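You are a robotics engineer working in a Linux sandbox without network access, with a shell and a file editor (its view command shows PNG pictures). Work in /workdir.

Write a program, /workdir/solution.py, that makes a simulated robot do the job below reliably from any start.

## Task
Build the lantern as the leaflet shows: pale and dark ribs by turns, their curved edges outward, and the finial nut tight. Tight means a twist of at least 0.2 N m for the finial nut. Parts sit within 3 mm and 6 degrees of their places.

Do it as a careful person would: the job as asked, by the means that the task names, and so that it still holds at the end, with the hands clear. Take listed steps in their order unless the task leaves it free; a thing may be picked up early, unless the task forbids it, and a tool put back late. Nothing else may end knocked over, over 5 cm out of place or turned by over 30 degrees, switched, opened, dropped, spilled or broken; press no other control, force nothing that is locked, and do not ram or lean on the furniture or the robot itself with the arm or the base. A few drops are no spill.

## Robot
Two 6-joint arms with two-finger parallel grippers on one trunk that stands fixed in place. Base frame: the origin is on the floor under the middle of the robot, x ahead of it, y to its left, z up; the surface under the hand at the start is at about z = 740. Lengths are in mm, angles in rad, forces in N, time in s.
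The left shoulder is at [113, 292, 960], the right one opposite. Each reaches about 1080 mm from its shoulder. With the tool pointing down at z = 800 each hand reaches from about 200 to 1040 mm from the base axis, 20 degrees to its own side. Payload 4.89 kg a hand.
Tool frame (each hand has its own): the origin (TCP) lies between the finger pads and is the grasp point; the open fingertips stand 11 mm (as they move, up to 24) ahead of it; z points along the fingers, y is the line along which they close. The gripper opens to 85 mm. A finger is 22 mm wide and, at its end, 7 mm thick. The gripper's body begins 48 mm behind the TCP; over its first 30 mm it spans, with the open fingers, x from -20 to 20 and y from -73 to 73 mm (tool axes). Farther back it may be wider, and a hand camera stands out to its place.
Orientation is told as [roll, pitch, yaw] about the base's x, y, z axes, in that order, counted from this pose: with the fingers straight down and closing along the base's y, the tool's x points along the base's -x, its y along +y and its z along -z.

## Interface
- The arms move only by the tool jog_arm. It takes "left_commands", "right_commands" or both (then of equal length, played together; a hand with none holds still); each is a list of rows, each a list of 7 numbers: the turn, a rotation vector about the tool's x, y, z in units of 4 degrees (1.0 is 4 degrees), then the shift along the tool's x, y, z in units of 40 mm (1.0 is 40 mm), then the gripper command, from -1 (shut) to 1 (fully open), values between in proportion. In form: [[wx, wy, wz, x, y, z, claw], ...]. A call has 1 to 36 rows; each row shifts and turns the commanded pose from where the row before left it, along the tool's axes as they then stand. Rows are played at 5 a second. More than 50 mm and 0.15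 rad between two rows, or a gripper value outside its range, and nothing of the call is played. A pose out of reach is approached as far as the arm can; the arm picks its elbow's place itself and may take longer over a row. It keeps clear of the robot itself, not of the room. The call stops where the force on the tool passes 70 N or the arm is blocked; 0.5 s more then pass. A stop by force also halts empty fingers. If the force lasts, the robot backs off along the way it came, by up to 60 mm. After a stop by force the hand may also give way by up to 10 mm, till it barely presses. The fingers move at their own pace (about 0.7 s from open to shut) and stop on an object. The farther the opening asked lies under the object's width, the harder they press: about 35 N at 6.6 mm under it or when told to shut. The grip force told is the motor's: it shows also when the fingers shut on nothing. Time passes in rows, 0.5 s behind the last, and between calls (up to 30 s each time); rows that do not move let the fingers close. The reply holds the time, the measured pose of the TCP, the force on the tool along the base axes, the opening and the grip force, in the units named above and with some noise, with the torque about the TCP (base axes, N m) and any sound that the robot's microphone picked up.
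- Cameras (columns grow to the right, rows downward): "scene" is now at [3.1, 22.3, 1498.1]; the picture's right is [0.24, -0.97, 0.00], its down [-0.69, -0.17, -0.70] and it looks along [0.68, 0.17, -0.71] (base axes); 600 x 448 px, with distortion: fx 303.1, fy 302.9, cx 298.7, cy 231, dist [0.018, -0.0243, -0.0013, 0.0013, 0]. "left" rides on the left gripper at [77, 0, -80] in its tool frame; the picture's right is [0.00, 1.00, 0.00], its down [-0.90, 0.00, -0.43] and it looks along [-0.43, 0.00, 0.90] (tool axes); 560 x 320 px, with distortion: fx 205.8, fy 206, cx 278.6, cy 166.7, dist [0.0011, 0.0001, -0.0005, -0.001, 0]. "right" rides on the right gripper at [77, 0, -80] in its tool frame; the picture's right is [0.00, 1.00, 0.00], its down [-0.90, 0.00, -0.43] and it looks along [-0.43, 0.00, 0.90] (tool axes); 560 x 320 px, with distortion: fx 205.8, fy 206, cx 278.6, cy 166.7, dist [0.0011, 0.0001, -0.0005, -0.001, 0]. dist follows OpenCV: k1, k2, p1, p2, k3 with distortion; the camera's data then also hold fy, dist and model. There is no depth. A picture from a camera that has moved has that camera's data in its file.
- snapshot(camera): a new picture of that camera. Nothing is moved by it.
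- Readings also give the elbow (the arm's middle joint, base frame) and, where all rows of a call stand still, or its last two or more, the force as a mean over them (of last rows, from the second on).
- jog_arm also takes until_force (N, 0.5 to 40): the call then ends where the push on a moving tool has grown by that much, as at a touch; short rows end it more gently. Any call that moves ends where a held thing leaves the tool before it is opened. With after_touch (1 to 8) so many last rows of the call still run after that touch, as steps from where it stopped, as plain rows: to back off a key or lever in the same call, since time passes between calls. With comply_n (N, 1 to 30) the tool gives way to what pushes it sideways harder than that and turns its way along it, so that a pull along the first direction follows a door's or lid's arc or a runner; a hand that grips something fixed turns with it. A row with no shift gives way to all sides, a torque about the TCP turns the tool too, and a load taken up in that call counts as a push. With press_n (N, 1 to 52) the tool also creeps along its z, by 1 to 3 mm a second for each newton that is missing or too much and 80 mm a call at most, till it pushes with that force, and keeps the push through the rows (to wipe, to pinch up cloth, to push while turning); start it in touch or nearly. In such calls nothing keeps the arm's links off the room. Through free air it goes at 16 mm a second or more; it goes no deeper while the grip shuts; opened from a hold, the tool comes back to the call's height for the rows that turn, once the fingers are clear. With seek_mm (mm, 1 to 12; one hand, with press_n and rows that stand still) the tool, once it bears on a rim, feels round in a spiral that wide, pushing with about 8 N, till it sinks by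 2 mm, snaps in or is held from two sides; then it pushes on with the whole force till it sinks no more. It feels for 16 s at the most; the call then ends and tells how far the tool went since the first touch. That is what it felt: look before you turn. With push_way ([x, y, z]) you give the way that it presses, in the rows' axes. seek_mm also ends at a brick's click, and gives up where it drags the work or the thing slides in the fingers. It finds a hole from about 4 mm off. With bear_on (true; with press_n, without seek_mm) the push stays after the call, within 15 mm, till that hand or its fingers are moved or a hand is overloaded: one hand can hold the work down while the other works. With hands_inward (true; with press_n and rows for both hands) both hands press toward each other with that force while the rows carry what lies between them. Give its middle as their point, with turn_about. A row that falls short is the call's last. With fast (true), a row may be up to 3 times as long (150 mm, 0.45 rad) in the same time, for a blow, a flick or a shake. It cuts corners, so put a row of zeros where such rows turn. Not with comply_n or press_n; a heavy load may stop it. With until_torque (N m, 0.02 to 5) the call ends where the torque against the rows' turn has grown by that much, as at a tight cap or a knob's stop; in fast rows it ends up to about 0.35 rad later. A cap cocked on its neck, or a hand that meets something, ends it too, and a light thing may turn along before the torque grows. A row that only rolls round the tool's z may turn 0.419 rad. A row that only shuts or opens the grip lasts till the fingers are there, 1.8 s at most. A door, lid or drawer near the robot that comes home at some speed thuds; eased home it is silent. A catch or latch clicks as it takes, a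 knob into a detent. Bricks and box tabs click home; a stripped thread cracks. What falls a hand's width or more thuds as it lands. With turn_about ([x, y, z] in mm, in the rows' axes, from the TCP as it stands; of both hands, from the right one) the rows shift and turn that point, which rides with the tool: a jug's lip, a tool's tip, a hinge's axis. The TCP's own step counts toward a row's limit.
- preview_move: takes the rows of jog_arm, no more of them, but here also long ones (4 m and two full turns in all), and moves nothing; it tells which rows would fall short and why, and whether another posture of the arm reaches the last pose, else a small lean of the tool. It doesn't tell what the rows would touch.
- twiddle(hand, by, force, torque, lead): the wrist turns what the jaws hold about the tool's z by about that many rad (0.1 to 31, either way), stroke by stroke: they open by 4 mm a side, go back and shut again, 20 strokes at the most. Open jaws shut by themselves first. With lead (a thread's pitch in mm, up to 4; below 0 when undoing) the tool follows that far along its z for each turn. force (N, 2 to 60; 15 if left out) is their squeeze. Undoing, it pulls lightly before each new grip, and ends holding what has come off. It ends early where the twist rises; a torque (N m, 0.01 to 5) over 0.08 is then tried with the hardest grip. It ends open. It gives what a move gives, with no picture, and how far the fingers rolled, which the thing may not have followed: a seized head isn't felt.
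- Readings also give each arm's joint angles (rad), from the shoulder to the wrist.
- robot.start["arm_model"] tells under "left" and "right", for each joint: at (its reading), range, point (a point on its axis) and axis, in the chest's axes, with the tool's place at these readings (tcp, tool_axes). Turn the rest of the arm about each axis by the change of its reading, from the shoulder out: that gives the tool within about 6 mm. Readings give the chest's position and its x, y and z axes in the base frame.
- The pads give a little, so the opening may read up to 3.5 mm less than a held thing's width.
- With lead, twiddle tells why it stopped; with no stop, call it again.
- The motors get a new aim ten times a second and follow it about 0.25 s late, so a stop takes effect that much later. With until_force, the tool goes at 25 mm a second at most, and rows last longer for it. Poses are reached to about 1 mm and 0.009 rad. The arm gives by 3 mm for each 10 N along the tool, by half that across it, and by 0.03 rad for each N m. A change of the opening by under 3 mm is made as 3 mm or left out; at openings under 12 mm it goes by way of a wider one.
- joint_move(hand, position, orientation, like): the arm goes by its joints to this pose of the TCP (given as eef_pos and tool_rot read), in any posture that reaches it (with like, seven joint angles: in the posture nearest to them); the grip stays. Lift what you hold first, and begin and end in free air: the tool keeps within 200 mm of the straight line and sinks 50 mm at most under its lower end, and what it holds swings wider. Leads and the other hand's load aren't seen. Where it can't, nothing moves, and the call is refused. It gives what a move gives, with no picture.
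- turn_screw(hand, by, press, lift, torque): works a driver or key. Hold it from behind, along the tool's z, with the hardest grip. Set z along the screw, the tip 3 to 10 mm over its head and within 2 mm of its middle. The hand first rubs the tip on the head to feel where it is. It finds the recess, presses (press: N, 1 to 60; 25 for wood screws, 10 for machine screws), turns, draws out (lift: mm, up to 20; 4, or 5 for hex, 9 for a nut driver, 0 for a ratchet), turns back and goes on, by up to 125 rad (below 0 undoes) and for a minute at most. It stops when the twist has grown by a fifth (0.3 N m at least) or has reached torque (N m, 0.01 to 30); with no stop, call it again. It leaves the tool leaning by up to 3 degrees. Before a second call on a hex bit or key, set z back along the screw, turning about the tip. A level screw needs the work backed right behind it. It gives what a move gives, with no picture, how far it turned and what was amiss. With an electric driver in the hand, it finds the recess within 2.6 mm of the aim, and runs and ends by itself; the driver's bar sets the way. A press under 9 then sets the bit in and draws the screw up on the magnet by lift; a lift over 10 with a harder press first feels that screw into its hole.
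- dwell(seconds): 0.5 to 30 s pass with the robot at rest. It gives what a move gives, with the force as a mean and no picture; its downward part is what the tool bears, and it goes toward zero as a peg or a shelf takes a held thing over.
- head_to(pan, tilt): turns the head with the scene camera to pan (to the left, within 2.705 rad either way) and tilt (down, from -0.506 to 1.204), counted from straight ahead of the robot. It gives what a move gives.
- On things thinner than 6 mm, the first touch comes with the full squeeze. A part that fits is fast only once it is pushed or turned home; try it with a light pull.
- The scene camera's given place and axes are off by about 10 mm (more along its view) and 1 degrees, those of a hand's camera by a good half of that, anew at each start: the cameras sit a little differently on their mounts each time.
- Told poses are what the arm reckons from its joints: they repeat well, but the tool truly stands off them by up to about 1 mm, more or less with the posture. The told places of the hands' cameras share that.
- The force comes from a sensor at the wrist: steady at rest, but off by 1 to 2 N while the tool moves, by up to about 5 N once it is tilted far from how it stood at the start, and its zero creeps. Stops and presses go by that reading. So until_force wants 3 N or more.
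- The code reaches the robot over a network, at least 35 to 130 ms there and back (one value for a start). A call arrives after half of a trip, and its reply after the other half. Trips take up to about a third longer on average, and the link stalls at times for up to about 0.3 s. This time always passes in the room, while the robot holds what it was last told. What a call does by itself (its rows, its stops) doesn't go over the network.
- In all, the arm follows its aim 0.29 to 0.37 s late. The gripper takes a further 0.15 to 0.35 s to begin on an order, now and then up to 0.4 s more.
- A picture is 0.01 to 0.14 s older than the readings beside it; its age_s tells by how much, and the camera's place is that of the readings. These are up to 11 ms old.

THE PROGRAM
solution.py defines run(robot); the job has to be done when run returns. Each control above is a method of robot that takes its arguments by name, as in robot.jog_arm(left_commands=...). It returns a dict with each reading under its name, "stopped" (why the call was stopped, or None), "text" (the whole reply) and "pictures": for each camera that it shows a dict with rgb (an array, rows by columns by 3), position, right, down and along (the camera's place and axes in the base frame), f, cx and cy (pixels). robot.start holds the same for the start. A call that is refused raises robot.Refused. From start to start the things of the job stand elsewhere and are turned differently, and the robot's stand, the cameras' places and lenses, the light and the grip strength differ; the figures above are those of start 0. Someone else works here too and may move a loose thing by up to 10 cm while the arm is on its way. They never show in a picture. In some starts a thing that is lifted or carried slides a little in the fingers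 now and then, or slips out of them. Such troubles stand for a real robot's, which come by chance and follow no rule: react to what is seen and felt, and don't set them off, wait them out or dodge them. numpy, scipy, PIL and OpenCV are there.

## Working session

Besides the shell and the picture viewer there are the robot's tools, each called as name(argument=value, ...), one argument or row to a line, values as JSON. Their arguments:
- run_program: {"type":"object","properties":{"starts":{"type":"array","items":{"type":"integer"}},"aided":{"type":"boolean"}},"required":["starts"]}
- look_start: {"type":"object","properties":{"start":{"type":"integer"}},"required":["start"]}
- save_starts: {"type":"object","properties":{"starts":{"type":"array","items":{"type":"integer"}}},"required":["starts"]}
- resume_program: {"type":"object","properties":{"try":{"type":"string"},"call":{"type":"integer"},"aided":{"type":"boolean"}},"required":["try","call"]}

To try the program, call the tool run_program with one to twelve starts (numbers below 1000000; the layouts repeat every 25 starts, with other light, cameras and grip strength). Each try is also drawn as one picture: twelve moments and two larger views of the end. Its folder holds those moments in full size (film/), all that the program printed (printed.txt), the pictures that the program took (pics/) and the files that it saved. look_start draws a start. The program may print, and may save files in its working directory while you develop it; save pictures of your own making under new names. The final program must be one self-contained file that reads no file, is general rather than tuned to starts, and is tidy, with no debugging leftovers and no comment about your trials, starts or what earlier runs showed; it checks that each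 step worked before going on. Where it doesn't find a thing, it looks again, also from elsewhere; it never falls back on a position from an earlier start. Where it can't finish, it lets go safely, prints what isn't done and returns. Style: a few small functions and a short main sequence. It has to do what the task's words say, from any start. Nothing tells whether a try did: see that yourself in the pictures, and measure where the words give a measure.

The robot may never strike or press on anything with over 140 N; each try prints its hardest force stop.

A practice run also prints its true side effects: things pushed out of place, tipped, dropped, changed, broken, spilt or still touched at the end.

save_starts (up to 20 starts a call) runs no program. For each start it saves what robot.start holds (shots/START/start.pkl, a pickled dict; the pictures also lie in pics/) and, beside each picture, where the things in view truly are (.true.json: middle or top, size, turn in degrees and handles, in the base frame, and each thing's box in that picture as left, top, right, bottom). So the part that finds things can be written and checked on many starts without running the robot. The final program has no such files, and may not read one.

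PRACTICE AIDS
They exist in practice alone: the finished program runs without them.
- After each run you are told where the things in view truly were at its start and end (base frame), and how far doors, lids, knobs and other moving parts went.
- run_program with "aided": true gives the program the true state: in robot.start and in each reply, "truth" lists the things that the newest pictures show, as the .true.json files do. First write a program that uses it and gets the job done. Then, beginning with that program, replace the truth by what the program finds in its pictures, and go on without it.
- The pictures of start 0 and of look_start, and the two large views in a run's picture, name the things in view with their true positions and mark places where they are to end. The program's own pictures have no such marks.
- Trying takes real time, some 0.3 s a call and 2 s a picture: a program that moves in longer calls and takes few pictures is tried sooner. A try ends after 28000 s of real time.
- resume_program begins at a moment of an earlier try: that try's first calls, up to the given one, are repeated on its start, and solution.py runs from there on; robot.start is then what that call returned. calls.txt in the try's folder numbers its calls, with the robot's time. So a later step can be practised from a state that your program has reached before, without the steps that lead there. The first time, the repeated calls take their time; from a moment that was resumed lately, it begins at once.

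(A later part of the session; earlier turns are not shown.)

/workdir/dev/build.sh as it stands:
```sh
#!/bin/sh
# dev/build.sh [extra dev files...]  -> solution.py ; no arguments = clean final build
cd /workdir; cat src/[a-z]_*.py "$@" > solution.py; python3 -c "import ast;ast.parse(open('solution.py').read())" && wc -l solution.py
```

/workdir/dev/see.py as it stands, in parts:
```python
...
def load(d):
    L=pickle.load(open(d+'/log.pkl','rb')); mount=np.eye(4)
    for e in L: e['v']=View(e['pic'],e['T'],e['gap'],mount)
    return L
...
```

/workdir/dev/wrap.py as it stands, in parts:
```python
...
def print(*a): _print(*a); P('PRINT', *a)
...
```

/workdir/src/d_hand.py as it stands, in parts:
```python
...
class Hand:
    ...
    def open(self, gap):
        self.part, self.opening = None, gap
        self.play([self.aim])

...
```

```bash
cd /workdir; cat src/c_bench.py src/d_hand.py
```

```text
# ---------------------------------------------------------------- what is where

class Part:
    """A part, where it was last seen or put, and whether that place is sure."""

    def __init__(self, kind, T, sure=False):
        self.kind, self.pose, self.sure = kind, T, sure
        self.tight, self.mounted = kind != "nut", False

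    @property
    def middle(self):
        return apply(self.pose, middle_of(self.kind))


class Bench:
    """The kit's board (x along it, y away from the robot, z = 0 on its top) and all that is on and around it."""

    GRID = np.moveaxis(np.mgrid[-500:521:10, -100:471:10, -BOARD_HEIGHT:271:10], 0, -1)

    def __init__(self, board):
        self.board, self.foot, self.parts, self.right_hand = board, up(board, FOOT_HEIGHT), [], []
        self.flats = [box(board, (-900, -900, -200), (900, 900, -BOARD_HEIGHT)),
                      box(board, (-340, -105, -BOARD_HEIGHT), (340, 175, 0))]
        self.fittings = [box(board, (u - 13, -65, 0), (u + 13, 125, 16)) for u in RACKS]
        self.fittings += [box(board @ pose(turn=Z * a * DEG), (66, -10, 0), (74, 10, 16)) for a in (45, 135, 225, 315)]
        self.to_clutter = np.full(self.GRID.shape[:3], 999.0)

    def surfaces(self):
        return self.flats + [drum(self.foot, 66, -FOOT_HEIGHT, 0)]

    def things(self, but=None):
        parts = [solid for part in self.parts if part is not but for solid in solids_of(part.kind, part.pose)]
        return [drum(self.foot, ROD_RADIUS, 0, ROD_TOP)] + self.fittings + parts + self.right_hand

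    def room(self, balls, things):
        """How far these balls are from these things and from the clutter."""
        cells = (apply(inv(self.board), balls[:, :3]) - self.GRID[0, 0, 0]) / 10
        clutter = ndimage.map_coordinates(self.to_clutter, cells.T, order=0, cval=999) - balls[:, 3]
        return min(clearance(balls, things), clutter.min())

    def carve(self, views):
        """Maps the clutter on the table: columns in which no view sees through to bare wood."""
        wood = seen = False
        for view in views:
            view.ignore(self.things())
            patches = ndimage.label(ndimage.binary_erosion(view.coloured("wood")))[0]
            bare = (patches > 0) * (np.bincount(patches.ravel())[patches] > 3000) * view.free
            pixels = view.project(apply(self.board, self.GRID))
            wood, seen = wood | (lookup(bare, pixels) > 0), seen | view.shows(pixels[:, :, :1])
        ground = np.c_[apply(self.board, self.GRID[:, :, 0].reshape(-1, 3)), np.full(seen.size, 20)]
        known = np.min([distances(ground, solid) for solid in self.flats[1:] + self.things()], 0) < 0
        filled = np.logical_and.accumulate(~wood & seen & ~known.reshape(seen.shape), 2)
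        if filled.any():
            self.to_clutter = ndimage.distance_transform_edt(~filled, 10) - 10

    def hide_others(self, part, views):
        """Has the views ignore what stands between them and the part."""
        for view in views:
            way = unit((view.eye[:3, 3] - part.middle) * [1, 1, 0.3])
            view.ignore([solid for solid in self.things(part) if (inv(solid[0])[:3, 3] - part.middle) @ way > 0])

    def spots(self, spread=1):
        """Points on the table, the board and the lantern."""
        points = apply(self.board, block(np.arange(-400 * spread, 401 * spread, 20), np.arange(-140, 341, 20), [-4])[:, :3])
        crowned = any(part.mounted for part in self.parts if part.kind == "crown")
        on_lantern = norm((points - self.foot[:3, 3])[:, :2]) < 66
        points[on_lantern, 2] = self.foot[2, 3] + crowned * (SEAT["crown"] + DISC_HEIGHT)
        return points

    def is_flat(self, point, radius):
        """Whether the table or the board, and nothing else, lies under a circle round this point."""
        rim = np.c_[(point + radius * around(12)) * [1, 1, 0] + Z * (self.board[2, 3] - 1), np.zeros(12)]
        on_board = distances(rim, self.flats[1]) < 0
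        return on_board.all() == on_board.any() and point[2] < self.board[2, 3] + 5

    def free_spots(self, part):
        """Places on the board where the part could be set down, the roomiest first."""
        radius = 66 if "rib" in part.kind else SIZE[part.kind][0]
        points = apply(self.board, block(np.arange(-200, 201, 25), np.arange(-90 + radius, 161 - radius, 25), [0])[:, :3])
        balls = np.c_[points + Z * 15, np.full(len(points), radius)]
        room = np.min([distances(balls, solid) for solid in self.surfaces()[2:] + self.things(part)], 0)
        order = np.argsort(norm(points - SHOULDER) / 10 - np.minimum(room, 50))
        return points[order[room[order] > 10]]

    def seats(self, part):
        """The poses that the part may take in the lantern."""
        turns = [self.foot @ pose(turn=Z * k * np.pi / 4) for k in range(8)]
        if "rib" not in part.kind:
            seats = [up(T, SEAT[part.kind]) for T in turns]
            return seats + [flipped(part.kind, T) for T in seats if part.kind == "shade"]
        slots = [T @ pose([SLOT_CIRCLE, 0, -RIB_TAB]) for T in turns[part.kind == "pale rib"::2]]
        return [T for T in slots if not any(same_place(other.kind, other.pose, T, 9) for other in self.parts
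                                            if other is not part and "rib" in other.kind)]

    def seated(self, part):
        return part.tight and any(same_place(part.kind, part.pose, T, 3) for T in self.seats(part))

    def depth(self, kind, T):
        """How far a part at this pose is down in its slot or on the rod."""
        off_axis, height = norm((T - self.foot)[:2, 3]), apply(T, middle_of(kind))[2] - middle_of(kind)[2] - self.foot[2, 3]
        if "rib" in kind:
            return RIB_TAB * (off_axis < 66)
        return ROD_TOP - height if off_axis < SIZE[kind][0] else 0


def same_place(kind, A, B, within):
    """Whether two poses of a part differ by less than so many mm, and twice as many degrees."""
    D = inv(A) @ B
    turn = norm(turn_of(D)) if "rib" in kind else tilt_of(D[:3, 2])
    return norm(apply(D, middle_of(kind)) - middle_of(kind)) < within and turn < 2 * within * DEG


# ---------------------------------------------------------------- planning grips

Grip = namedtuple("Grip", "pose width cost")  # The pose is the tool's in the part's frame.
APPROACH, LIFT, HOVER, SLIDE = 60, 45, 26, 20
LEANS, MOST_LEAN = np.arange(-50, 51, 5) * DEG, 56 * DEG
FINGERTIP_HEIGHTS = {"puck": (2, 6), "ring": (2, 5), "shade": (70,), "crown": (8, 11), "roof": (1.5, 3), "nut": (2, 6)}


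def grips_at(floor, width, cost, leans=LEANS, corner=9):
    """Grips that close along the y of the frame floor, with the pads' lowest corner in its xy plane."""
    for lean in leans:
        x = corner * np.clip(lean / 0.45, -1, 1)
        tips = hand_pose(Z * (11 - abs(x)) * abs(np.sin(lean)), 0, lean)
        yield Grip(floor @ tips @ pose([-x, 0, -fingertip(width)]), width, cost)


def rib_grips():
    floors = [(frame([x, 0, z], Z * way, X), RIB_THICKNESS, cost)
              for x, z, way, cost in ((0, 97, 1, 0), (9, 98, 1, 2), (11, 103, 1, 5), (0, 27, -1, 4))]
    for side in (1, -1):
        floors += [(frame([3.5 - side * 2, 0, z], X * side, Z), RIB_THICKNESS, 8) for z in (25, 62, 85, 105)]
        for z in (30, 50, 65, 82, 97):
            belly = 21 - 10 * ((z - 65) / 50) ** 2
            floors.append((frame([(belly - 14) / 2, -1.7 * side, z], Y * side, Z), belly + 14, 8 + abs(z - 70) / 5))
    for floor, width, cost in floors:
        for turn in (0, np.pi):
            yield from grips_at(floor @ pose(turn=Z * turn), width, cost, corner=9 * (width > RIB_THICKNESS))


def round_grips(kind):
    width = 2 * (BOSS_RADIUS if kind == "crown" else SIZE[kind][0])
    heights = FINGERTIP_HEIGHTS[kind]
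    for turn in np.arange(24) * 15 * DEG:
        spin = pose(turn=Z * turn)
        for cost, height in enumerate(heights):
            yield from grips_at(up(spin, height), width, 5 * cost, corner=4 if kind == "nut" else 9)
        if kind != "crown":
            yield from grips_at(flipped(kind, spin) @ pose(Z * heights[0]), width, 0, LEANS if kind == "shade" else LEANS[2::4])
            for along in (Z, -Z):
                yield from grips_at(spin @ frame(middle_of(kind) - 8 * X, X, along), width, 5, [0])


@lru_cache(None)
def grips_of(kind):
    return list(rib_grips() if "rib" in kind else round_grips(kind))


def holds_of(kind):
    """Grips for the right hand, which is level while it holds the part upright."""
    if "rib" in kind:
        return [Grip(frame([3.5 - side * 11, 0, 22], X * side, -Z), RIB_THICKNESS, 0) for side in (1, -1)]
    radius, height = SIZE[kind]
    if kind == "shade":
        return [Grip(frame(Z * (49 - end * 35) - way * 8, way, -Z * end), 2 * radius, 0) for way in around(8) for end in (1, -1)]
    return [Grip(frame(middle_of(kind) - way * 17, way, np.cross(way, Z * side)), height, 0)
            for way in around(24) for side in (1, -1) if kind != "crown"]


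def release_gap(grip):
    return min(grip.width + 14, WIDE_OPEN)


def strain(T):
    """What speaks against a tool pose: leaning, and a last joint near its limit."""
    return tilt_of(-T[:3, 2]) / (4 * DEG) + twist_of(T) ** 2


def in_reach(T, rise):
    return tilt_of(-T[:3, 2]) < MOST_LEAN and all(map(reachable, (T, back(T, APPROACH), up(T, rise))))


def room_for(bench, things, T, width, opening, rise):
    """The room that the hand has at T, coming open along its fingers and leaving shut upward, or the other way round."""
    balls = np.vstack([hand_balls([back(T, d) for d in (0, 15, 35, APPROACH)], opening),
                       hand_balls([up(T, h) for h in np.linspace(0, rise, 2 + int(rise / 35))], width)])
    return bench.room(balls, things) if clearance(balls, bench.surfaces()) > -0.3 else -1


def rise_for(bench, kind, T):
    return max(LIFT, bench.depth(kind, T) + HOVER)


def picks(bench, part, at, grips):
    """Those of the grips that can take the part from this pose, with the opening to come with, the best first."""
    found, things, rise = [], bench.things(part), rise_for(bench, part.kind, at)
    for cost, _, grip in sorted((grip.cost + strain(at @ grip.pose), i, grip) for i, grip in enumerate(grips)):
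        while found and found[0][0] <= cost:
            yield found.pop(0)[1:]
        T = at @ grip.pose
        for spare, extra in ((20, 0), (9, 10)) if in_reach(T, rise) else ():
            opening = min(grip.width + spare, WIDE_OPEN)
            room = room_for(bench, things, T, grip.width, opening, rise)
            if room > 1.5 and clearance(hand_balls([T], opening), solids_of(part.kind, at)) > 0.5:
                found.append((cost + extra + max(0, 14 - room), grip, opening))
                found.sort(key=lambda entry: entry[0])
                break
    yield from (entry[1:] for entry in found)


def best_place(bench, part, grip, targets):
    """Of these places for the part, one where the hand can put it with this grip, or None."""
    things = bench.things(part)
    effort = lambda target: strain(target @ grip.pose) + norm(target[:2, 3] - part.pose[:2, 3]) / 20
    for target in sorted(targets, key=effort):
        T, rise = target @ grip.pose, bench.depth(part.kind, target) + HOVER
        if in_reach(T, rise) and room_for(bench, things, T, grip.width, release_gap(grip), rise) > 2.5:
            return target
    return None


def plan_carry(bench, part, at, grips, targets):
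    """The best grip and opening that get the part from this pose to one of the targets, and that target."""
    rod, ends = bench.things()[:1], targets[:1] + targets[-1:]
    suits = lambda T: tilt_of(-T[:3, 2]) < MOST_LEAN and clearance(moved(T, BODY_BALLS), rod) > 5.5
    for grip, opening in picks(bench, part, at, [grip for grip in grips if any(suits(T @ grip.pose) for T in ends)]):
        target = best_place(bench, part, grip, targets)
        if target is not None:
            return grip, opening, target
    return None


def plan_seating(bench, part, at, grips):
    if part.kind == "nut":  # It has to be turned about its axis, and only a flat surface vouches for that.
        square = tilt_of(at[:3, 2]) < DEG and bench.is_flat(at[:3, 3], 16)
        grips = [grip for grip in grips if square and tilt_of(-grip.pose[:3, 2]) < DEG]
    return plan_carry(bench, part, at, grips, bench.seats(part))


def plan_regrip(bench, part, grips):
    """A plan that stands the part on the board, at a spot from which it can be seated."""
    for spot in bench.free_spots(part)[:8] if "rib" not in part.kind else ():
        if plan_seating(bench, part, pose(spot), grips_of(part.kind)):
            shift = pose(spot - bench.foot[:3, 3] - Z * SEAT[part.kind])
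            return plan_carry(bench, part, part.pose, grips, [shift @ T for T in bench.seats(part)])
    return None


def vise_poses(bench):
    """The right hand level over the board, at each roll that its wrist allows."""
    point = apply(bench.board, [140, 30, 260])
    level = frame(point, (point - SHOULDER * [1, -1, 1]) * [1, 1, 0], -Z)
    return [level @ pose(turn=Z * roll * DEG) for roll in range(-135, 136, 15)]


def plan_handover(bench, part, grips):
    """A grip and opening for the left hand, and the grip and pose in which the right hand takes the part over."""
    meetings = [(hold, R, R @ inv(hold.pose)) for hold in holds_of(part.kind) for R in vise_poses(bench)]
    for grip, opening in picks(bench, part, part.pose, grips):
        for hold, R, place in sorted(meetings, key=lambda meeting: strain(meeting[2] @ grip.pose))[:12]:
            T = place @ grip.pose
            other = hand_solids(R, release_gap(hold)) + hand_solids(back(R, 40), release_gap(hold))
            if in_reach(T, 0) and clearance(hand_balls([T, back(T, 30)], release_gap(grip)), other) > 2:
                return grip, opening, hold, R
    return None


# ---------------------------------------------------------------- planning paths and views

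def lifted(T, height):
    """The pose raised to this height, and drawn in as far as the arm needs."""
    T = up(T, max(0, height - T[2, 3]))
    while spare_reach(T) < 10:
        T = pose(5 * unit((SHOULDER - T[:3, 3]) * [1, 1, 0])) @ T
    return T


def detours(bench, A, B):
    """Ways from A to B: straight, round the lantern, then ever higher."""
    yield [B]
    low = max(A[2, 3], B[2, 3])
    for height in low + np.array([0, 25, 50, 85, 125, 175, 230]):
        a, b = lifted(A, height), lifted(B, height)
        yield [a, b, B]
        steps = between(a, b)
        middle = steps[len(steps) // 2]
        corners = [np.r_[bench.foot[:2, 3] + radius * way[:2], height] for radius in (125, 170) for way in around(12)]
        length = lambda corner: norm(corner - a[:3, 3]) + norm(corner - b[:3, 3])
        for corner in sorted(corners, key=length)[:8] if height < low + 30 else ():
            yield [a, pose(corner - middle[:3, 3]) @ middle, b, B]


def clear_path(bench, A, B, gap, part=None, load=()):
    """The first of the detours that keeps the hand and its load well clear of everything."""
    things = bench.things(part) + bench.surfaces()
    room = lambda T: bench.room(hand_balls([T], gap, load), things)
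    near_a, near_b = room(A) - 2, room(B) - 2
    for margin in (14, 6, 2):
        need = lambda T: min(margin, near_a + 0.1 * norm((T - A)[:3, 3]), near_b + 0.1 * norm((T - B)[:3, 3]))
        for path in detours(bench, A, B):
            poses = [T for ends in zip([A] + path, path) for T in between(*ends, 12, 0.08)]
            if all(spare_reach(T) > 2 and room(T) > need(T) for first in range(5) for T in poses[first::5]):
                return path
    raise Trouble("there is no clear way for the hand")


def viewpoint(target, yaw, slant, distance):
    """The tool pose from which the camera has the target in the part of its picture that the fingers leave free."""
    camera = target - distance * hand_pose(target, yaw, slant)[:3, 2]
    return hand_pose(camera, yaw, slant - 12 * DEG) @ pose(-CAMERA)


def close_viewpoint(bench, part, now, taken):
    """A free pose with a clear sight of the part, from another side than the views already taken."""
    options, things = [], bench.things(part)[1:]
    for yaw in np.arange(12) * 30 * DEG:
        for slant, distance in ((25, 250), (40, 260), (50, 300), (12, 300), (30, 330)):
            T = viewpoint(part.middle, yaw, slant * DEG, distance)
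            way = unit(apply(T, CAMERA) - part.middle)
            if reachable(T):
                alike = max([way @ unit(view.eye[:3, 3] - part.middle) - 0.75 for view in taken] + [0])
                hidden = -clearance(beads(part.middle + way * 20, part.middle + way * 200, 15, 12), things)
                options.append((abs(twist_of(T) - twist_of(now)) + 25 * alike + distance / 50 + max(0, hidden) / 3, T))
    for _, T in sorted(options, key=lambda option: option[0]):
        if bench.room(hand_balls([T], WIDE_OPEN), bench.things()) > 25:
            return T
    raise Trouble("there is no place to look at it from")


# ---------------------------------------------------------------- the hands

class Hand:
    """One arm, with the part that it holds and its grip on it. The right arm mirrors the left."""

    def __init__(self, robot, side):
        self.robot, self.side = robot, side
        self.mirror = np.diag([1.0, 1 if side == "left" else -1, 1, 1])
        self.mount = np.eye(4)
        self.part = self.grip = None
        self.read(robot.start)
        self.aim, self.opening = self.tool, WIDE_OPEN

    def read(self, reply):
        reading = lambda name: reply[f"{self.side}_{name}"]
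        turn = Rotation.from_euler("xyz", reading("tool_rot")).as_rotvec()
        self.reply, self.tool = reply, pose(reading("eef_pos"), turn) @ pose(turn=Y * np.pi)
        self.gap, self.squeeze, self.stop = reading("finger_gap"), reading("finger_force"), reply.get("stopped") or ""

    def call(self, control, **arguments):
        try:
            self.read(getattr(self.robot, control)(**arguments))
        except self.robot.Refused as refusal:
            self.aim = self.tool
            raise Trouble(f"{control} was refused: {refusal}")
        if self.stop or control == "twiddle":
            self.aim = self.tool
        if self.part:
            self.part.pose = self.tool @ inv(self.grip.pose)
            if "left the tool" in self.stop or self.gap < self.grip.width - 3.5:
                self.part = None
                raise Trouble("it slipped out of the fingers")

    def mirrored(self, T):
        return self.mirror @ T @ self.mirror

    def play(self, poses, **options):
        """Runs through poses that lie close together. Tells whether nothing stopped it."""
        for first in range(0, len(poses), 36):
            rows = []
            for T in poses[first:first + 36]:
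                step, self.aim = inv(self.aim) @ T, T
                rows.append(np.r_[turn_of(step) / (4 * DEG), step[:3, 3] / 40, 2 * self.opening / WIDE_OPEN - 1].tolist())
            self.call("jog_arm", **{f"{self.side}_commands": rows}, **options)
            if self.stop:
                return False
        return True

    def line(self, A, B, step):
        return [self.mirrored(T) for T in between(self.mirrored(A), self.mirrored(B), step)]

    def go(self, *path, step=40):
        """Moves through free air, resting a moment at each corner."""
        goal = path[-1]
        miss = lambda: norm((self.tool - goal)[:3, 3]) + 100 * norm(turn_of(inv(goal) @ self.tool))
        free = self.play([T for A, B in zip((self.aim,) + path, path) for T in self.line(A, B, step) + [B]])
        if free and miss() > 5:
            free = self.play([goal] * 4)
        if free and miss() > 5:
            self.aim = self.tool
            free = self.feel(goal, 15)
        if not free or miss() > 7:
            self.aim = self.tool
            raise Trouble(f"the {self.side} hand was held up")

    def feel(self, T, force, step=4):
        """Moves slowly toward T until it touches something. Tells whether it got there freely."""
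        return self.play(self.line(self.aim, T, step), until_force=force)

    def settle(self, T, point):
        """Corrects the aim until this point of the tool's frame is, seen from above, where T puts it."""
        for _ in range(4):
            error = (apply(T, point) - apply(self.tool, point)) * [1, 1, 0]
            if not 0.45 < norm(error) < 3:
                break
            self.play([pose(0.8 * error) @ self.aim])

    def seek(self):
        """Feels round for a hole under the held part and pushes it in."""
        self.play([self.aim] * 3, press_n=8, seek_mm=4, push_way=(-self.tool[2, :3]).tolist())
        self.aim = self.tool

    def open(self, gap):
        self.part, self.opening = None, gap
        self.play([self.aim])

    def shut_on(self, part, grip):
        """Grips the part. The pads centre it between them; the rest of the hand's error stays in the grip."""
        error = inv(part.pose @ grip.pose) @ self.tool
        self.grip, self.opening, part.sure = grip, 0, False
        self.play([self.aim])
        for _ in range(3):
            if self.squeeze < 10:
                self.play([self.aim] * 2)
        if abs(self.gap - grip.width) > 3.5:
            raise Trouble("the fingers didn't shut on it")
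        self.part = part
        self.grip = Grip(grip.pose @ pose(error[:3, 3] * [1, 0, 1], turn_of(error) * Y), self.gap, 0)

    def let_go(self):
        """Opens the fingers and draws the hand back along them."""
        self.open(max(self.opening, release_gap(self.grip)) if self.grip else self.opening)
        self.feel(back(self.aim, APPROACH), 15, 15)

    def look(self):
        self.call("snapshot", camera=self.side)
        return View(self.reply["pictures"][self.side], self.tool, self.gap, self.mount)


def travel(hand, bench, T):
    """Takes the left hand to T, clear of everything even if its load slides down a little."""
    load = []
    if hand.part:
        balls = moved(inv(hand.grip.pose), part_balls(hand.part.kind))
        load = [balls, moved(pose(-SLIDE * T[2, :3]), balls)]
    hand.go(*clear_path(bench, hand.aim, T, hand.gap, hand.part, load))
```

```bash
cd /workdir; cat src/e_find.py src/f_job.py
```

```text
# ---------------------------------------------------------------- finding the kit and its parts

TABLE_HEIGHT = 740
LOOKOUTS = ((600, 280), (700, 480), (720, 60), (450, 280))
SURVEY = ((-150, -30, 180), (-200, 40, 90), (0, 130, 90), (200, 40, 90), (150, -30, 0))  # Board x, y and way of looking.
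ALL_TIPS = (0, 30, 60, 90, 120, 150, 180)
LIKELY = 0.4


def find_foot(hand):
    """Finds the lantern's foot and calibrates the hand's camera on it."""
    spots = block(np.arange(350, 1101, 20), np.arange(-300, 801, 20), [TABLE_HEIGHT + 16])[:, :3]
    for x, y in LOOKOUTS:
        hand.mount[:] = np.eye(4)
        hand.go(hand_pose([x, y, TABLE_HEIGHT + 360], 0))
        views = [hand.look()]
        poses, scores = search("foot", views, spots, [0], 600)
        if scores[0] < LIKELY:
            continue
        for yaw, slant in ((-135, 15), (-45, 40), (-45, 15), (45, 15), (135, 15)):
            T = viewpoint(poses[0][:3, 3], yaw * DEG, slant * DEG, 310)
            if reachable(T):
                hand.go(T)
                views.append(hand.look())
        poses, _ = search("foot", views, spots[norm(spots - poses[0][:3, 3]) < 50], [0], 50)
        foot = calibrate(views, levelled("foot", poses[0]))
        if likeness("foot", views, foot)[0] > 0.65:
            return foot, views
    raise Trouble("the lantern's foot is not to be seen")


def rack_places(board):
    return np.array([board @ pose([u, n, 1], Z * np.pi * (u < 0)) for u in RACKS for n in RACK_SLOTS])


def find_kit(hand):
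    """Finds the foot, the board by the ribs in its racks, and the loose parts."""
    foot, views = find_foot(hand)
    boards = [foot @ pose(-Z * FOOT_HEIGHT, Z * k * np.pi / 4) for k in range(8)]
    bench = Bench(max((board for board in boards if board[:2, 1] @ foot[:2, 3] > 0),
                      key=lambda board: likeness("dark rib", views, rack_places(board), 2).sum()))
    views += survey_views(hand, bench, 1)
    bench.parts = [Part("dark rib", T, sure=True) for T in rack_places(bench.board)]
    for part in sorted(bench.parts, key=lambda part: darkness(bench, part, views))[:4]:
        part.kind = "pale rib"
    bench.parts += [Part(kind, up(foot, -500)) for kind in ("crown", "puck", "roof", "ring", "nut", "shade")]
    take_stock(bench, views[1:], 1)
    bench.carve(views)
    return bench


def darkness(bench, rib, views):
    bench.hide_others(rib, views)
    points = apply(rib.pose, inner_points(rib.kind))
    return tinted("dark rib", views, points) - tinted("pale rib", views, points)


def survey_views(hand, bench, spread):
    views = []
    for u, n, way in SURVEY:
        target, yaw = apply(bench.board, [u * spread, n * spread, 0]), turn_of(bench.board)[2] + way * DEG
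        options = (viewpoint(target, yaw, slant * DEG, 400) for slant in range(15, 50, 5))
        T = next(filter(reachable, options), None)
        if T is not None:
            travel(hand, bench, T)
            views.append(hand.look())
    return views


def take_stock(bench, views, spread):
    """Checks that the views show each loose part where it should be, and searches them for the others."""
    for part in bench.parts:
        if not part.mounted and shift_of(bench, part, views) > 4:
            seek_out(bench, part, views, bench.spots(spread))


def shift_of(bench, part, views):
    """How far sideways the views show the part from its known pose; endless if they don't show it there."""
    bench.hide_others(part, views)
    T = fit(part.kind, views, part.pose, (2, 1, 1), (1, 1, 0.1, 1e-4, 1e-4, 1e-4), axes=part.pose[:3, :3].T)[0]
    return norm((T - part.pose)[:2, 3]) if likeness(part.kind, views, T)[0] > 0.8 * LIKELY else np.inf


def recognise(bench, part, views):
    """Fits the part near its known pose or a seat there, or else upside down. Gives its likeness."""
    bench.hide_others(part, views)
    seats = [T for T in bench.seats(part) if norm((T - part.pose)[:2, 3]) < 15]
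    fits = [refine(part.kind, views, T) for T in [part.pose] + seats[:1]]
    T, score = max(fits, key=lambda entry: entry[1])
    if part.kind != "shade" and not seats:
        fits = [(T, score), refine(part.kind, views, flipped(part.kind, T))]
        T, score = max(fits, key=lambda entry: entry[1] + 0.02 * entry[0][2, 2])
    if score > LIKELY:
        part.pose = T
    return score


def seek_out(bench, part, views, spots):
    """Searches the views for the part, first as it mostly rests, then lying any way. Gives its likeness."""
    others, found = bench.things(part)[1:], [(0, part.pose)]
    for view in views:
        view.ignore(others + bench.surfaces()[2:] * (part.kind == "crown"))
    usual = (90,) if "rib" in part.kind else (0, 90) if part.kind == "shade" else (0,)
    for tips, tries in ((usual, 1500 if "rib" in part.kind else 400), (ALL_TIPS, 2000)):
        for T, score in zip(*search(part.kind, views, spots, tips, tries)):
            if clearance(moved(T, part_balls(part.kind)), others + bench.surfaces()) > -6:
                found.append((score, T))
        score, T = max(found, key=lambda entry: entry[0])
        if score > LIKELY + 0.05:
            break
    part.pose, part.sure = T, False
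    return score


def close_views(hand, bench, part, taken):
    views = []
    for _ in range(2):
        travel(hand, bench, close_viewpoint(bench, part, hand.aim, taken + views))
        views.append(hand.look())
    return views


def find(hand, bench, part):
    """Looks at the part from close by. If it has gone, looks round there, and then all over the table."""
    views = []
    for attempt in range(6):
        views, last = close_views(hand, bench, part, views), part.middle
        if recognise(bench, part, views) < LIKELY:
            spots = bench.spots(1.5)
            if seek_out(bench, part, views, spots[norm((spots - last)[:, :2]) < 200]) < LIKELY:
                take_stock(bench, survey_views(hand, bench, 1 + attempt / 5), 1.5)
        elif norm(part.middle - last) < 40:
            part.sure = True
            return follow_foot(bench, views)
    raise Trouble("it is not to be seen")


def follow_foot(bench, views):
    """The foot has play in its clips: corrects its pose from views that show it from close by."""
    views = [view for view in views if norm((view.eye - bench.foot)[:3, 3]) < 380]
    for view in views:
        view.ignore(bench.things()[1:])
    if views:
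        foot = fit("foot", views, bench.foot, (2, 1, 1), (0.1, 0.1, 1e-3, 1e-5, 1e-5, 0.01))[0]
        bench.foot = foot if likeness("foot", views, foot)[0] > 0.55 else bench.foot


def look_in_hand(hand):
    """Corrects the grip from a picture: the part can shift and turn only along the pads."""
    part = hand.part
    views, starts = [hand.look()], [up(part.pose, -slide) for slide in (0, 5, 10, 15)]
    slack = (5, 1e-3, 5, 1e-5, 1e-5 if part.kind == "nut" else 0.01, 0.05 if part.kind == "crown" else 1e-5)
    poses = fit(part.kind, views, starts, (3, 2, 2, 1, 1), slack, axes=hand.grip.pose[:3, :3])
    scores = likeness(part.kind, views, poses)
    if scores.max() > LIKELY:
        part.pose = poses[np.argmax(scores)]
        hand.grip = hand.grip._replace(pose=inv(part.pose) @ hand.tool)


# ---------------------------------------------------------------- handling the parts

PARKED = hand_pose([400, 400, TABLE_HEIGHT + 360], 0)


def take(left, right, bench, part, grip, opening):
    """Makes sure that the part is still where it was seen, grips it and lifts it clear."""
    left.opening = min(left.opening, opening)
    travel(left, bench, back(part.pose @ grip.pose, APPROACH))
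    left.open(opening)
    if shift_of(bench, part, [left.look()]) > 4:
        raise Trouble("it isn't where it was seen")
    rise, on_rod = rise_for(bench, part.kind, part.pose), bench.depth(part.kind, part.pose) > 0
    if not left.feel(part.pose @ grip.pose, 8, 8):
        raise Trouble("the fingers met something on their way to it")
    left.shut_on(part, grip)
    if right.part:
        park(right, bench)
    if part.kind == "nut" and on_rod:
        unscrew(left)
    if not left.feel(up(left.aim, rise), 20, 15):
        left.let_go()
        raise Trouble("it is caught")


def lower(hand, bench, target):
    """Lowers the held part to the target, feeling round and turning it a little where it catches."""
    part = hand.part
    depth, height = bench.depth(part.kind, target), lambda: part.middle[2] - apply(target, middle_of(part.kind))[2]
    for turn in (0, 1.5, -1.5, 3, -3):
        T = pose(target[:3, 3] + Z * (min(height(), depth) + 3), Z * turn * DEG) @ pose(-target[:3, 3]) @ target @ hand.grip.pose
        if hand.feel(T, 6):
            hand.settle(T, inv(hand.grip.pose)[:3, 3])
        for _ in range(3):
            hand.feel(up(hand.aim, -height() - 4), 6)
            if height() > 2 and "rib" not in part.kind:
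                look_in_hand(hand)
            if height() < 2 or not depth:
                return
            before = height()
            hand.seek()
            if height() < 2 or "rib" in part.kind and min(before, height() + 5) < RIB_TAB - 4:
                return
            if height() > before - 2:
                break
        if "rib" in part.kind:
            return
    raise Trouble("it doesn't go down to its place")


def put(hand, bench, target):
    part = hand.part
    depth = bench.depth(part.kind, target)
    travel(hand, bench, up(target, depth + HOVER) @ hand.grip.pose)
    if "rib" not in part.kind:
        look_in_hand(hand)
    if part.kind == "nut" and depth:
        lower(hand, bench, up(target, THREAD_DEPTH))
        tighten(hand, target)
    else:
        lower(hand, bench, target)
    hand.let_go()


def tighten(hand, seat):
    nut, hand.part, hand.opening = hand.part, None, release_gap(hand.grip)
    for _ in range(5):
        hand.call("twiddle", hand=hand.side, by=31, force=15, torque=NUT_TWIST, lead=THREAD_PITCH)
        if "rose to the torque" in hand.stop:
            nut.pose, nut.tight = seat, True
            return
    raise Trouble("it doesn't draw tight")


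def unscrew(hand):
    nut, hand.part, nut.tight = hand.part, None, False
    for _ in range(4):
        hand.call("twiddle", hand=hand.side, by=-31, force=30, lead=-THREAD_PITCH)
        if hand.stop:
            break
    nut.pose = hand.tool @ inv(hand.grip.pose)
    hand.shut_on(nut, hand.grip)


def hand_over(left, right, bench, hold, R):
    """Passes the part to the right hand, which rolls it upright."""
    part, right.opening = left.part, release_gap(hold)
    bench.right_hand = hand_solids(back(R, 2 * APPROACH), right.opening)
    right.go(back(R, 2 * APPROACH))
    travel(left, bench, R @ inv(hold.pose) @ left.grip.pose)
    R = part.pose @ hold.pose
    right.go(back(R, APPROACH))
    if not right.feel(R, 8, 8):
        raise Trouble("the right hand met something on its way to it")
    right.shut_on(part, hold)
    left.let_go()
    left.go(lifted(left.aim, R[2, 3] + 150))
    right.go(max(vise_poses(bench), key=lambda V: (V @ inv(hold.pose))[2, 2]))
    bench.right_hand = hand_solids(right.tool, right.gap)


def park(right, bench):
    right.let_go()
    right.go(back(right.aim, APPROACH), right.mirrored(PARKED))
    bench.right_hand = []


def set_down(hand, bench):
    """Lays what the hand holds on a free spot of the board."""
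    shoulder = apply(hand.mirror, SHOULDER)
    spot = min(bench.free_spots(hand.part)[:10], key=lambda spot: norm(spot - shoulder))
    hand.feel(up(hand.aim, max(0, spot[2] + 280 - hand.aim[2, 3])), 20, 15)
    hand.go(hand.mirrored(lifted(hand_pose(apply(hand.mirror, spot), 0), spot[2] + 280)))
    hand.feel(up(hand.aim, -280), 5)
    hand.let_go()


def advance(left, right, bench, part, grips):
    """Takes the part to its seat, or else to where it can be gripped as its seat needs."""
    plan = plan_seating(bench, part, part.pose, grips) or plan_regrip(bench, part, grips)
    if plan:
        take(left, right, bench, part, *plan[:2])
        return put(left, bench, plan[2])
    plan = None if right.part else plan_handover(bench, part, grips)
    if not plan:
        raise Trouble("there is no way to grip it")
    take(left, right, bench, part, *plan[:2])
    hand_over(left, right, bench, *plan[2:])


def recover(left, right, bench, part):
    """After a mishap, leaves the left hand empty and clear, and the right one parked unless it holds the part."""
    part.sure = False
    if bench.right_hand and not right.part:
        park(right, bench)
    if left.part and not right.part:
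        set_down(left, bench)
    else:
        left.let_go()
    if not right.part and not bench.depth(part.kind, part.pose) > 0:
        part.pose = up(part.pose, min(0, bench.board[2, 3] + 15 - part.middle[2]))


def mount(left, right, bench, part):
    """Works on the part until pictures show it in its seat."""
    mishap = None
    for _ in range(12):
        try:
            if mishap:
                mishap = recover(left, right, bench, part)
            if not part.sure:
                find(left, bench, part)
            if bench.seated(part):
                part.mounted = True
                return
            advance(left, right, bench, part, grips_of(part.kind))
        except Trouble as trouble:
            mishap = trouble
            print(f"The {part.kind}: {trouble}.")
    raise Trouble(f"the {part.kind} doesn't get to its place")


def run(robot):
    left, right = Hand(robot, "left"), Hand(robot, "right")
    to_do, bench = list(STEPS), None
    try:
        right.go(right.mirrored(PARKED))
        bench = find_kit(left)
        for kind in STEPS:
            loose = [part for part in bench.parts if part.kind == kind and not part.mounted]
            part = max(loose, key=lambda part: norm(part.middle - SHOULDER))
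            mount(left, right, bench, part)
            to_do.pop(0)
        print("The lantern is built and its nut is tight.")
    except Trouble as trouble:
        print(f"Stopped: {trouble}. Not mounted: {', '.join(to_do)}.")
    try:
        for hand in (left, right):
            if hand.part:
                set_down(hand, bench)
        left.go(lifted(left.aim, TABLE_HEIGHT + 360))
    except Trouble as trouble:
        print(f"While clearing the hands: {trouble}.")
```

```bash
cd /workdir; dev/build.sh dev/wrap.py
```

```text
1432 solution.py
```

run_program(
  starts=[300,302,308],
  aided=true,
)

```text
start 300: the program crashed; ended at 6 s after 3 calls; force stops 0; side effects: none; picture: runs/014_start300/film.png
truly, at the start (base frame, mm): battery puck middle [802.0, 482.0, 758.0], turned 50.0 degrees; lamp ring middle [581.0, 283.0, 756.0], turned -13.0 degrees; tube shade middle [960.0, 216.0, 789.0], turned 27.0 degrees; pale rib middle [879.0, 505.0, 813.0], turned 45.0 degrees; dark rib middle [549.0, 104.0, 813.0], turned -135.0 degrees; pale rib middle [584.0, 68.0, 813.0], turned -135.0 degrees; dark rib middle [915.0, 469.0, 813.0], turned 45.0 degrees; pale rib middle [985.0, 398.0, 813.0], turned 45.0 degrees; dark rib middle [514.0, 139.0, 813.0], turned -135.0 degrees; pale rib middle [620.0, 33.0, 813.0], turned -135.0 degrees; dark rib middle [950.0, 434.0, 813.0], turned 45.0 degrees; slotted crown middle [709.0, 133.0, 760.0], turned -135.0 degrees; lantern roof middle [874.0, 166.0, 758.0], turned 84.0 degrees; finial nut middle [616.0, 227.0, 762.0], turned -40.0 degrees; address label middle [525.0, -108.0, 815.0], turned -135.0 degrees; label feeder middle [559.0, -142.0, 777.0], turned -135.0 degrees
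truly, at the end (base frame, mm): battery puck middle [802.0, 482.0, 758.0], turned 50.0 degrees; lamp ring middle [581.0, 283.0, 756.0], turned -13.0 degrees; tube shade middle [960.0, 216.0, 789.0], turned 27.0 degrees; pale rib middle [879.0, 505.0, 813.0], turned 45.0 degrees; dark rib middle [549.0, 104.0, 813.0], turned -135.0 degrees; pale rib middle [584.0, 68.0, 813.0], turned -135.0 degrees; dark rib middle [915.0, 469.0, 813.0], turned 45.0 degrees; pale rib middle [985.0, 398.0, 813.0], turned 45.0 degrees; dark rib middle [514.0, 139.0, 813.0], turned -135.0 degrees; pale rib middle [620.0, 33.0, 813.0], turned -135.0 degrees; dark rib middle [950.0, 434.0, 813.0], turned 45.0 degrees; slotted crown middle [709.0, 133.0, 760.0], turned -135.0 degrees; lantern roof middle [874.0, 166.0, 758.0], turned 84.0 degrees; finial nut middle [616.0, 227.0, 762.0], turned -40.0 degrees; lantern foot middle [728.0, 290.0, 840.0], turned -135.0 degrees; lantern kit board middle [753.0, 265.0, 753.0], turned -135.0 degrees
Traceback (most recent call last):
  File "solution.py", line 1428, in run
    try: _run(proxy)
         ~~~~^^^^^^^
  File "solution.py", line 1358, in run
    bench = find_kit(left)
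  File "solution.py", line 1069, in find_kit
    foot, views = find_foot(hand)
                  ~~~~~~~~~^^^^^^
  File "solution.py", line 1413, in g
    r = f(*a, **k); P('  %s (%.1fs)' % (name, time.process_time() - t0), show(r, *a)); return r
  File "solution.py", line 1047, in find_foot
    views = [hand.look()]
             ~~~~~~~~~^^
  File "solution.py", line 1019, in look
    self.call("snapshot", camera=self.side)
    ~~~~~~~~~^^^^^^^^^^^^^^^^^^^^^^^^^^^^^^
  File "solution.py", line 935, in call
    self.read(getattr(self.robot, control)(**arguments))
              ~~~~~~~~~~~~~~~~~~~~~~~~~~~~^^^^^^^^^^^^^
  File "solution.py", line 1396, in call
    P('    #%d t=%.0f %s %s' % (len(CALLS), r['t'], name[:4], side[0]), len(k.get(side + '_commands', [])), {a: b for a, b in k.items() if a in ('until_force', 'press_n', 'by')} or '',
                                            ~^^^^^
KeyError: 't'

Traceback (most recent call last):
  File "solution.py", line 1432, in run
    _print('t', proxy.last['t'], 'calls', len(CALLS))
                ~~~~~~~~~~^^^^^
KeyError: 't'

start 302: the program crashed; ended at 5 s after 3 calls; force stops 0; side effects: none; picture: runs/014_start302/film.png
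truly, at the start (base frame, mm): battery puck middle [826.0, 383.0, 758.0], turned 94.0 degrees; lamp ring middle [438.0, 103.0, 756.0], turned -138.0 degrees; tube shade middle [1050.0, 264.0, 769.0], turned 47.0 degrees; pale rib middle [879.0, 505.0, 813.0], turned 45.0 degrees; dark rib middle [549.0, 104.0, 813.0], turned -135.0 degrees; pale rib middle [584.0, 68.0, 813.0], turned -135.0 degrees; dark rib middle [915.0, 469.0, 813.0], turned 45.0 degrees; pale rib middle [985.0, 398.0, 813.0], turned 45.0 degrees; dark rib middle [514.0, 139.0, 813.0], turned -135.0 degrees; pale rib middle [620.0, 33.0, 813.0], turned -135.0 degrees; dark rib middle [950.0, 434.0, 813.0], turned 45.0 degrees; slotted crown middle [823.0, 133.0, 760.0], turned -144.0 degrees; lantern roof middle [917.0, 221.0, 759.0], turned -59.0 degrees; finial nut middle [592.0, 288.0, 762.0], turned 39.0 degrees; address label middle [525.0, -108.0, 815.0], turned -135.0 degrees; label feeder middle [559.0, -142.0, 777.0], turned -135.0 degrees
truly, at the end (base frame, mm): battery puck middle [826.0, 383.0, 758.0], turned 94.0 degrees; lamp ring middle [438.0, 103.0, 756.0], turned -138.0 degrees; tube shade middle [1050.0, 264.0, 769.0], turned 47.0 degrees; pale rib middle [879.0, 505.0, 813.0], turned 45.0 degrees; dark rib middle [549.0, 104.0, 813.0], turned -135.0 degrees; pale rib middle [584.0, 68.0, 813.0], turned -135.0 degrees; dark rib middle [915.0, 469.0, 813.0], turned 45.0 degrees; pale rib middle [985.0, 398.0, 813.0], turned 45.0 degrees; dark rib middle [514.0, 139.0, 813.0], turned -135.0 degrees; pale rib middle [620.0, 33.0, 813.0], turned -135.0 degrees; dark rib middle [950.0, 434.0, 813.0], turned 45.0 degrees; slotted crown middle [823.0, 133.0, 760.0], turned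 -144.0 degrees; lantern roof middle [917.0, 221.0, 759.0], turned -59.0 degrees; finial nut middle [592.0, 288.0, 762.0], turned 39.0 degrees; lantern foot middle [728.0, 290.0, 840.0], turned -135.0 degrees; lantern kit board middle [753.0, 265.0, 753.0], turned -135.0 degrees
Traceback (most recent call last):
  File "solution.py", line 1428, in run
    try: _run(proxy)
         ~~~~^^^^^^^
  File "solution.py", line 1358, in run
    bench = find_kit(left)
  File "solution.py", line 1069, in find_kit
    foot, views = find_foot(hand)
                  ~~~~~~~~~^^^^^^
  File "solution.py", line 1413, in g
    r = f(*a, **k); P('  %s (%.1fs)' % (name, time.process_time() - t0), show(r, *a)); return r
  File "solution.py", line 1047, in find_foot
    views = [hand.look()]
             ~~~~~~~~~^^
  File "solution.py", line 1019, in look
    self.call("snapshot", camera=self.side)
    ~~~~~~~~~^^^^^^^^^^^^^^^^^^^^^^^^^^^^^^
  File "solution.py", line 935, in call
    self.read(getattr(self.robot, control)(**arguments))
              ~~~~~~~~~~~~~~~~~~~~~~~~~~~~^^^^^^^^^^^^^
  File "solution.py", line 1396, in call
    P('    #%d t=%.0f %s %s' % (len(CALLS), r['t'], name[:4], side[0]), len(k.get(side + '_commands', [])), {a: b for a, b in k.items() if a in ('until_force', 'press_n', 'by')} or '',
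                                            ~^^^^^
KeyError: 't'

Traceback (most recent call last):
  File "solution.py", line 1432, in run
    _print('t', proxy.last['t'], 'calls', len(CALLS))
                ~~~~~~~~~~^^^^^
KeyError: 't'

start 308: the program crashed; ended at 6 s after 3 calls; force stops 0; side effects: none; picture: runs/014_start308/film.png
truly, at the start (base frame, mm): battery puck middle [883.0, 432.0, 758.0], turned 130.0 degrees; lamp ring middle [723.0, 517.0, 753.0], turned 134.0 degrees; tube shade middle [1093.0, 415.0, 789.0], turned -167.0 degrees; pale rib middle [879.0, 575.0, 813.0], turned 45.0 degrees; dark rib middle [549.0, 174.0, 813.0], turned -135.0 degrees; pale rib middle [584.0, 139.0, 813.0], turned -135.0 degrees; dark rib middle [915.0, 540.0, 813.0], turned 45.0 degrees; pale rib middle [985.0, 469.0, 813.0], turned 45.0 degrees; dark rib middle [514.0, 210.0, 813.0], turned -135.0 degrees; pale rib middle [620.0, 104.0, 813.0], turned -135.0 degrees; dark rib middle [950.0, 505.0, 813.0], turned 45.0 degrees; slotted crown middle [784.0, 163.0, 759.0], turned -47.0 degrees; lantern roof middle [921.0, 329.0, 761.0], turned 91.0 degrees; finial nut middle [606.0, 293.0, 762.0], turned -101.0 degrees; address label middle [525.0, -37.0, 815.0], turned -135.0 degrees; label feeder middle [559.0, -71.0, 777.0], turned -135.0 degrees
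truly, at the end (base frame, mm): battery puck middle [883.0, 432.0, 758.0], turned 130.0 degrees; lamp ring middle [723.0, 517.0, 753.0], turned 134.0 degrees; tube shade middle [1093.0, 415.0, 789.0], turned -167.0 degrees; pale rib middle [879.0, 575.0, 813.0], turned 45.0 degrees; dark rib middle [549.0, 174.0, 813.0], turned -135.0 degrees; pale rib middle [584.0, 139.0, 813.0], turned -135.0 degrees; dark rib middle [915.0, 540.0, 813.0], turned 45.0 degrees; pale rib middle [985.0, 469.0, 813.0], turned 45.0 degrees; dark rib middle [514.0, 210.0, 813.0], turned -135.0 degrees; pale rib middle [620.0, 104.0, 813.0], turned -135.0 degrees; dark rib middle [950.0, 505.0, 813.0], turned 45.0 degrees; slotted crown middle [784.0, 163.0, 759.0], turned -47.0 degrees; lantern roof middle [921.0, 329.0, 761.0], turned 91.0 degrees; finial nut middle [606.0, 293.0, 762.0], turned -101.0 degrees; lantern foot middle [728.0, 361.0, 840.0], turned -135.0 degrees; lantern kit board middle [753.0, 336.0, 753.0], turned -135.0 degrees
Traceback (most recent call last):
  File "solution.py", line 1428, in run
    try: _run(proxy)
         ~~~~^^^^^^^
  File "solution.py", line 1358, in run
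    bench = find_kit(left)
  File "solution.py", line 1069, in find_kit
    foot, views = find_foot(hand)
                  ~~~~~~~~~^^^^^^
  File "solution.py", line 1413, in g
    r = f(*a, **k); P('  %s (%.1fs)' % (name, time.process_time() - t0), show(r, *a)); return r
  File "solution.py", line 1047, in find_foot
    views = [hand.look()]
             ~~~~~~~~~^^
  File "solution.py", line 1019, in look
    self.call("snapshot", camera=self.side)
    ~~~~~~~~~^^^^^^^^^^^^^^^^^^^^^^^^^^^^^^
  File "solution.py", line 935, in call
    self.read(getattr(self.robot, control)(**arguments))
              ~~~~~~~~~~~~~~~~~~~~~~~~~~~~^^^^^^^^^^^^^
  File "solution.py", line 1396, in call
    P('    #%d t=%.0f %s %s' % (len(CALLS), r['t'], name[:4], side[0]), len(k.get(side + '_commands', [])), {a: b for a, b in k.items() if a in ('until_force', 'press_n', 'by')} or '',
                                            ~^^^^^
KeyError: 't'

Traceback (most recent call last):
  File "solution.py", line 1432, in run
    _print('t', proxy.last['t'], 'calls', len(CALLS))
                ~~~~~~~~~~^^^^^
KeyError: 't'
```

```bash
cd /workdir; python3 - <<'E'
import pickle
s,C=pickle.load(open('runs/014_start300/log.pkl','rb'))
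for n,k,q in C:
    print(n,list(q)); 
print(C[-1][2]['text']); print({k:v for k,v in C[-1][2]['pictures']['left'].items() if k!='rgb'})
print(C[1][2]['text'])
E
cat runs/014_start300/out.txt
```

```text
jog_arm ['stopped', 'text', 't', 'left_eef_pos', 'left_tool_rot', 'left_contact_force', 'left_moment', 'left_finger_gap', 'left_finger_force', 'left_joint angles', 'left_elbow', 'right_eef_pos', 'right_tool_rot', 'right_contact_force', 'right_moment', 'right_finger_gap', 'right_finger_force', 'right_joint angles', 'right_elbow', "right joints allow a turn about the tool's z of", 'chest position', 'chest axes', 'head pan, tilt', 'truth', 'pictures']
jog_arm ['stopped', 'text', 't', 'left_eef_pos', 'left_tool_rot', 'left_contact_force', 'left_moment', 'left_finger_gap', 'left_finger_force', 'left_joint angles', 'left_elbow', 'right_eef_pos', 'right_tool_rot', 'right_contact_force', 'right_moment', 'right_finger_gap', 'right_finger_force', 'right_joint angles', 'right_elbow', "left joints allow a turn about the tool's z of", 'chest position', 'chest axes', 'head pan, tilt', 'truth', 'pictures']
snapshot ['stopped', 'text', 'taken', 'truth', 'pictures']
taken
{'position': array([ 522.9,  279.2, 1180.6]), 'right': array([-0.0039,  1.    , -0.0032]), 'down': array([0.9032, 0.0049, 0.4293]), 'along': array([ 0.4293, -0.0013, -0.9032]), 'f': 205.8, 'cx': 278.6, 'cy': 166.7, 'fy': 206.0, 'dist': array([ 0.0011,  0.0001, -0.0005, -0.001 ,  0.    ]), 'model': 'radial', 'age_s': 0.025}
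t: 5.5
left_eef_pos: [599.4, 279.1, 1100.7]
left_tool_rot: [-0.002, 0.002, 0.002]
left_contact_force: [-0.6, 0.4, 0.0]
left_moment: [-0.04, -0.08, -0.01]
left_finger_gap: 85.1
left_finger_force: 0.2
left_joint angles: [0.012, 0.122, 0.0, 1.55, 1.669, 1.569, 0.014]
left_elbow: [111.1, 411.9, 1382.1]
right_eef_pos: [399.2, -399.6, 1100.7]
right_tool_rot: [0.0, 0.0, 0.004]
right_contact_force: [-0.3, 0.2, -0.6]
right_moment: [-0.02, -0.05, -0.01]
right_finger_gap: 85.1
right_finger_force: 0.0
right_joint angles: [-0.346, -0.436, 0.0, 2.012, 1.576, 1.571, -0.349]
right_elbow: [-106.1, -352.8, 1345.1]
left joints allow a turn about the tool's z of: [2.967, -2.967]
chest position: [-0.0, 0.1, 959.9]
chest axes: [[1.0, -0.0001, 0.0001], [0.0001, 1.0, 0.0], [-0.0001, 0.0, 1.0]]
head pan, tilt: [0.309, 0.773]
    #1 t=3 jog_ r 12  [ 399.3 -399.5 1100.3] F [ 0.  -0.4 -0.9] gap 85.1 
    #2 t=6 jog_ l 9  [ 599.4  279.1 1100.7] F [-0.6  0.4  0. ] gap 85.1 
PRINT Traceback (most recent call last):
  File "solution.py", line 1428, in run
    try: _run(proxy)
         ~~~~^^^^^^^
  File "solution.py", line 1358, in run
    bench = find_kit(left)
  File "solution.py", line 1069, in find_kit
    foot, views = find_foot(hand)
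                  ~~~~~~~~~^^^^^^
  File "solution.py", line 1413, in g
    r = f(*a, **k); P('  %s (%.1fs)' % (name, time.process_time() - t0), show(r, *a)); return r
  File "solution.py", line 1047, in find_foot
    views = [hand.look()]
             ~~~~~~~~~^^
  File "solution.py", line 1019, in look
    self.call("snapshot", camera=self.side)
    ~~~~~~~~~^^^^^^^^^^^^^^^^^^^^^^^^^^^^^^
  File "solution.py", line 935, in call
    self.read(getattr(self.robot, control)(**arguments))
              ~~~~~~~~~~~~~~~~~~~~~~~~~~~~^^^^^^^^^^^^^
  File "solution.py", line 1396, in call
    P('    #%d t=%.0f %s %s' % (len(CALLS), r['t'], name[:4], side[0]), len(k.get(side + '_commands', [])), {a: b for a, b in k.items() if a in ('until_force', 'press_n', 'by')} or '',
                                            ~^^^^^
KeyError: 't'
```

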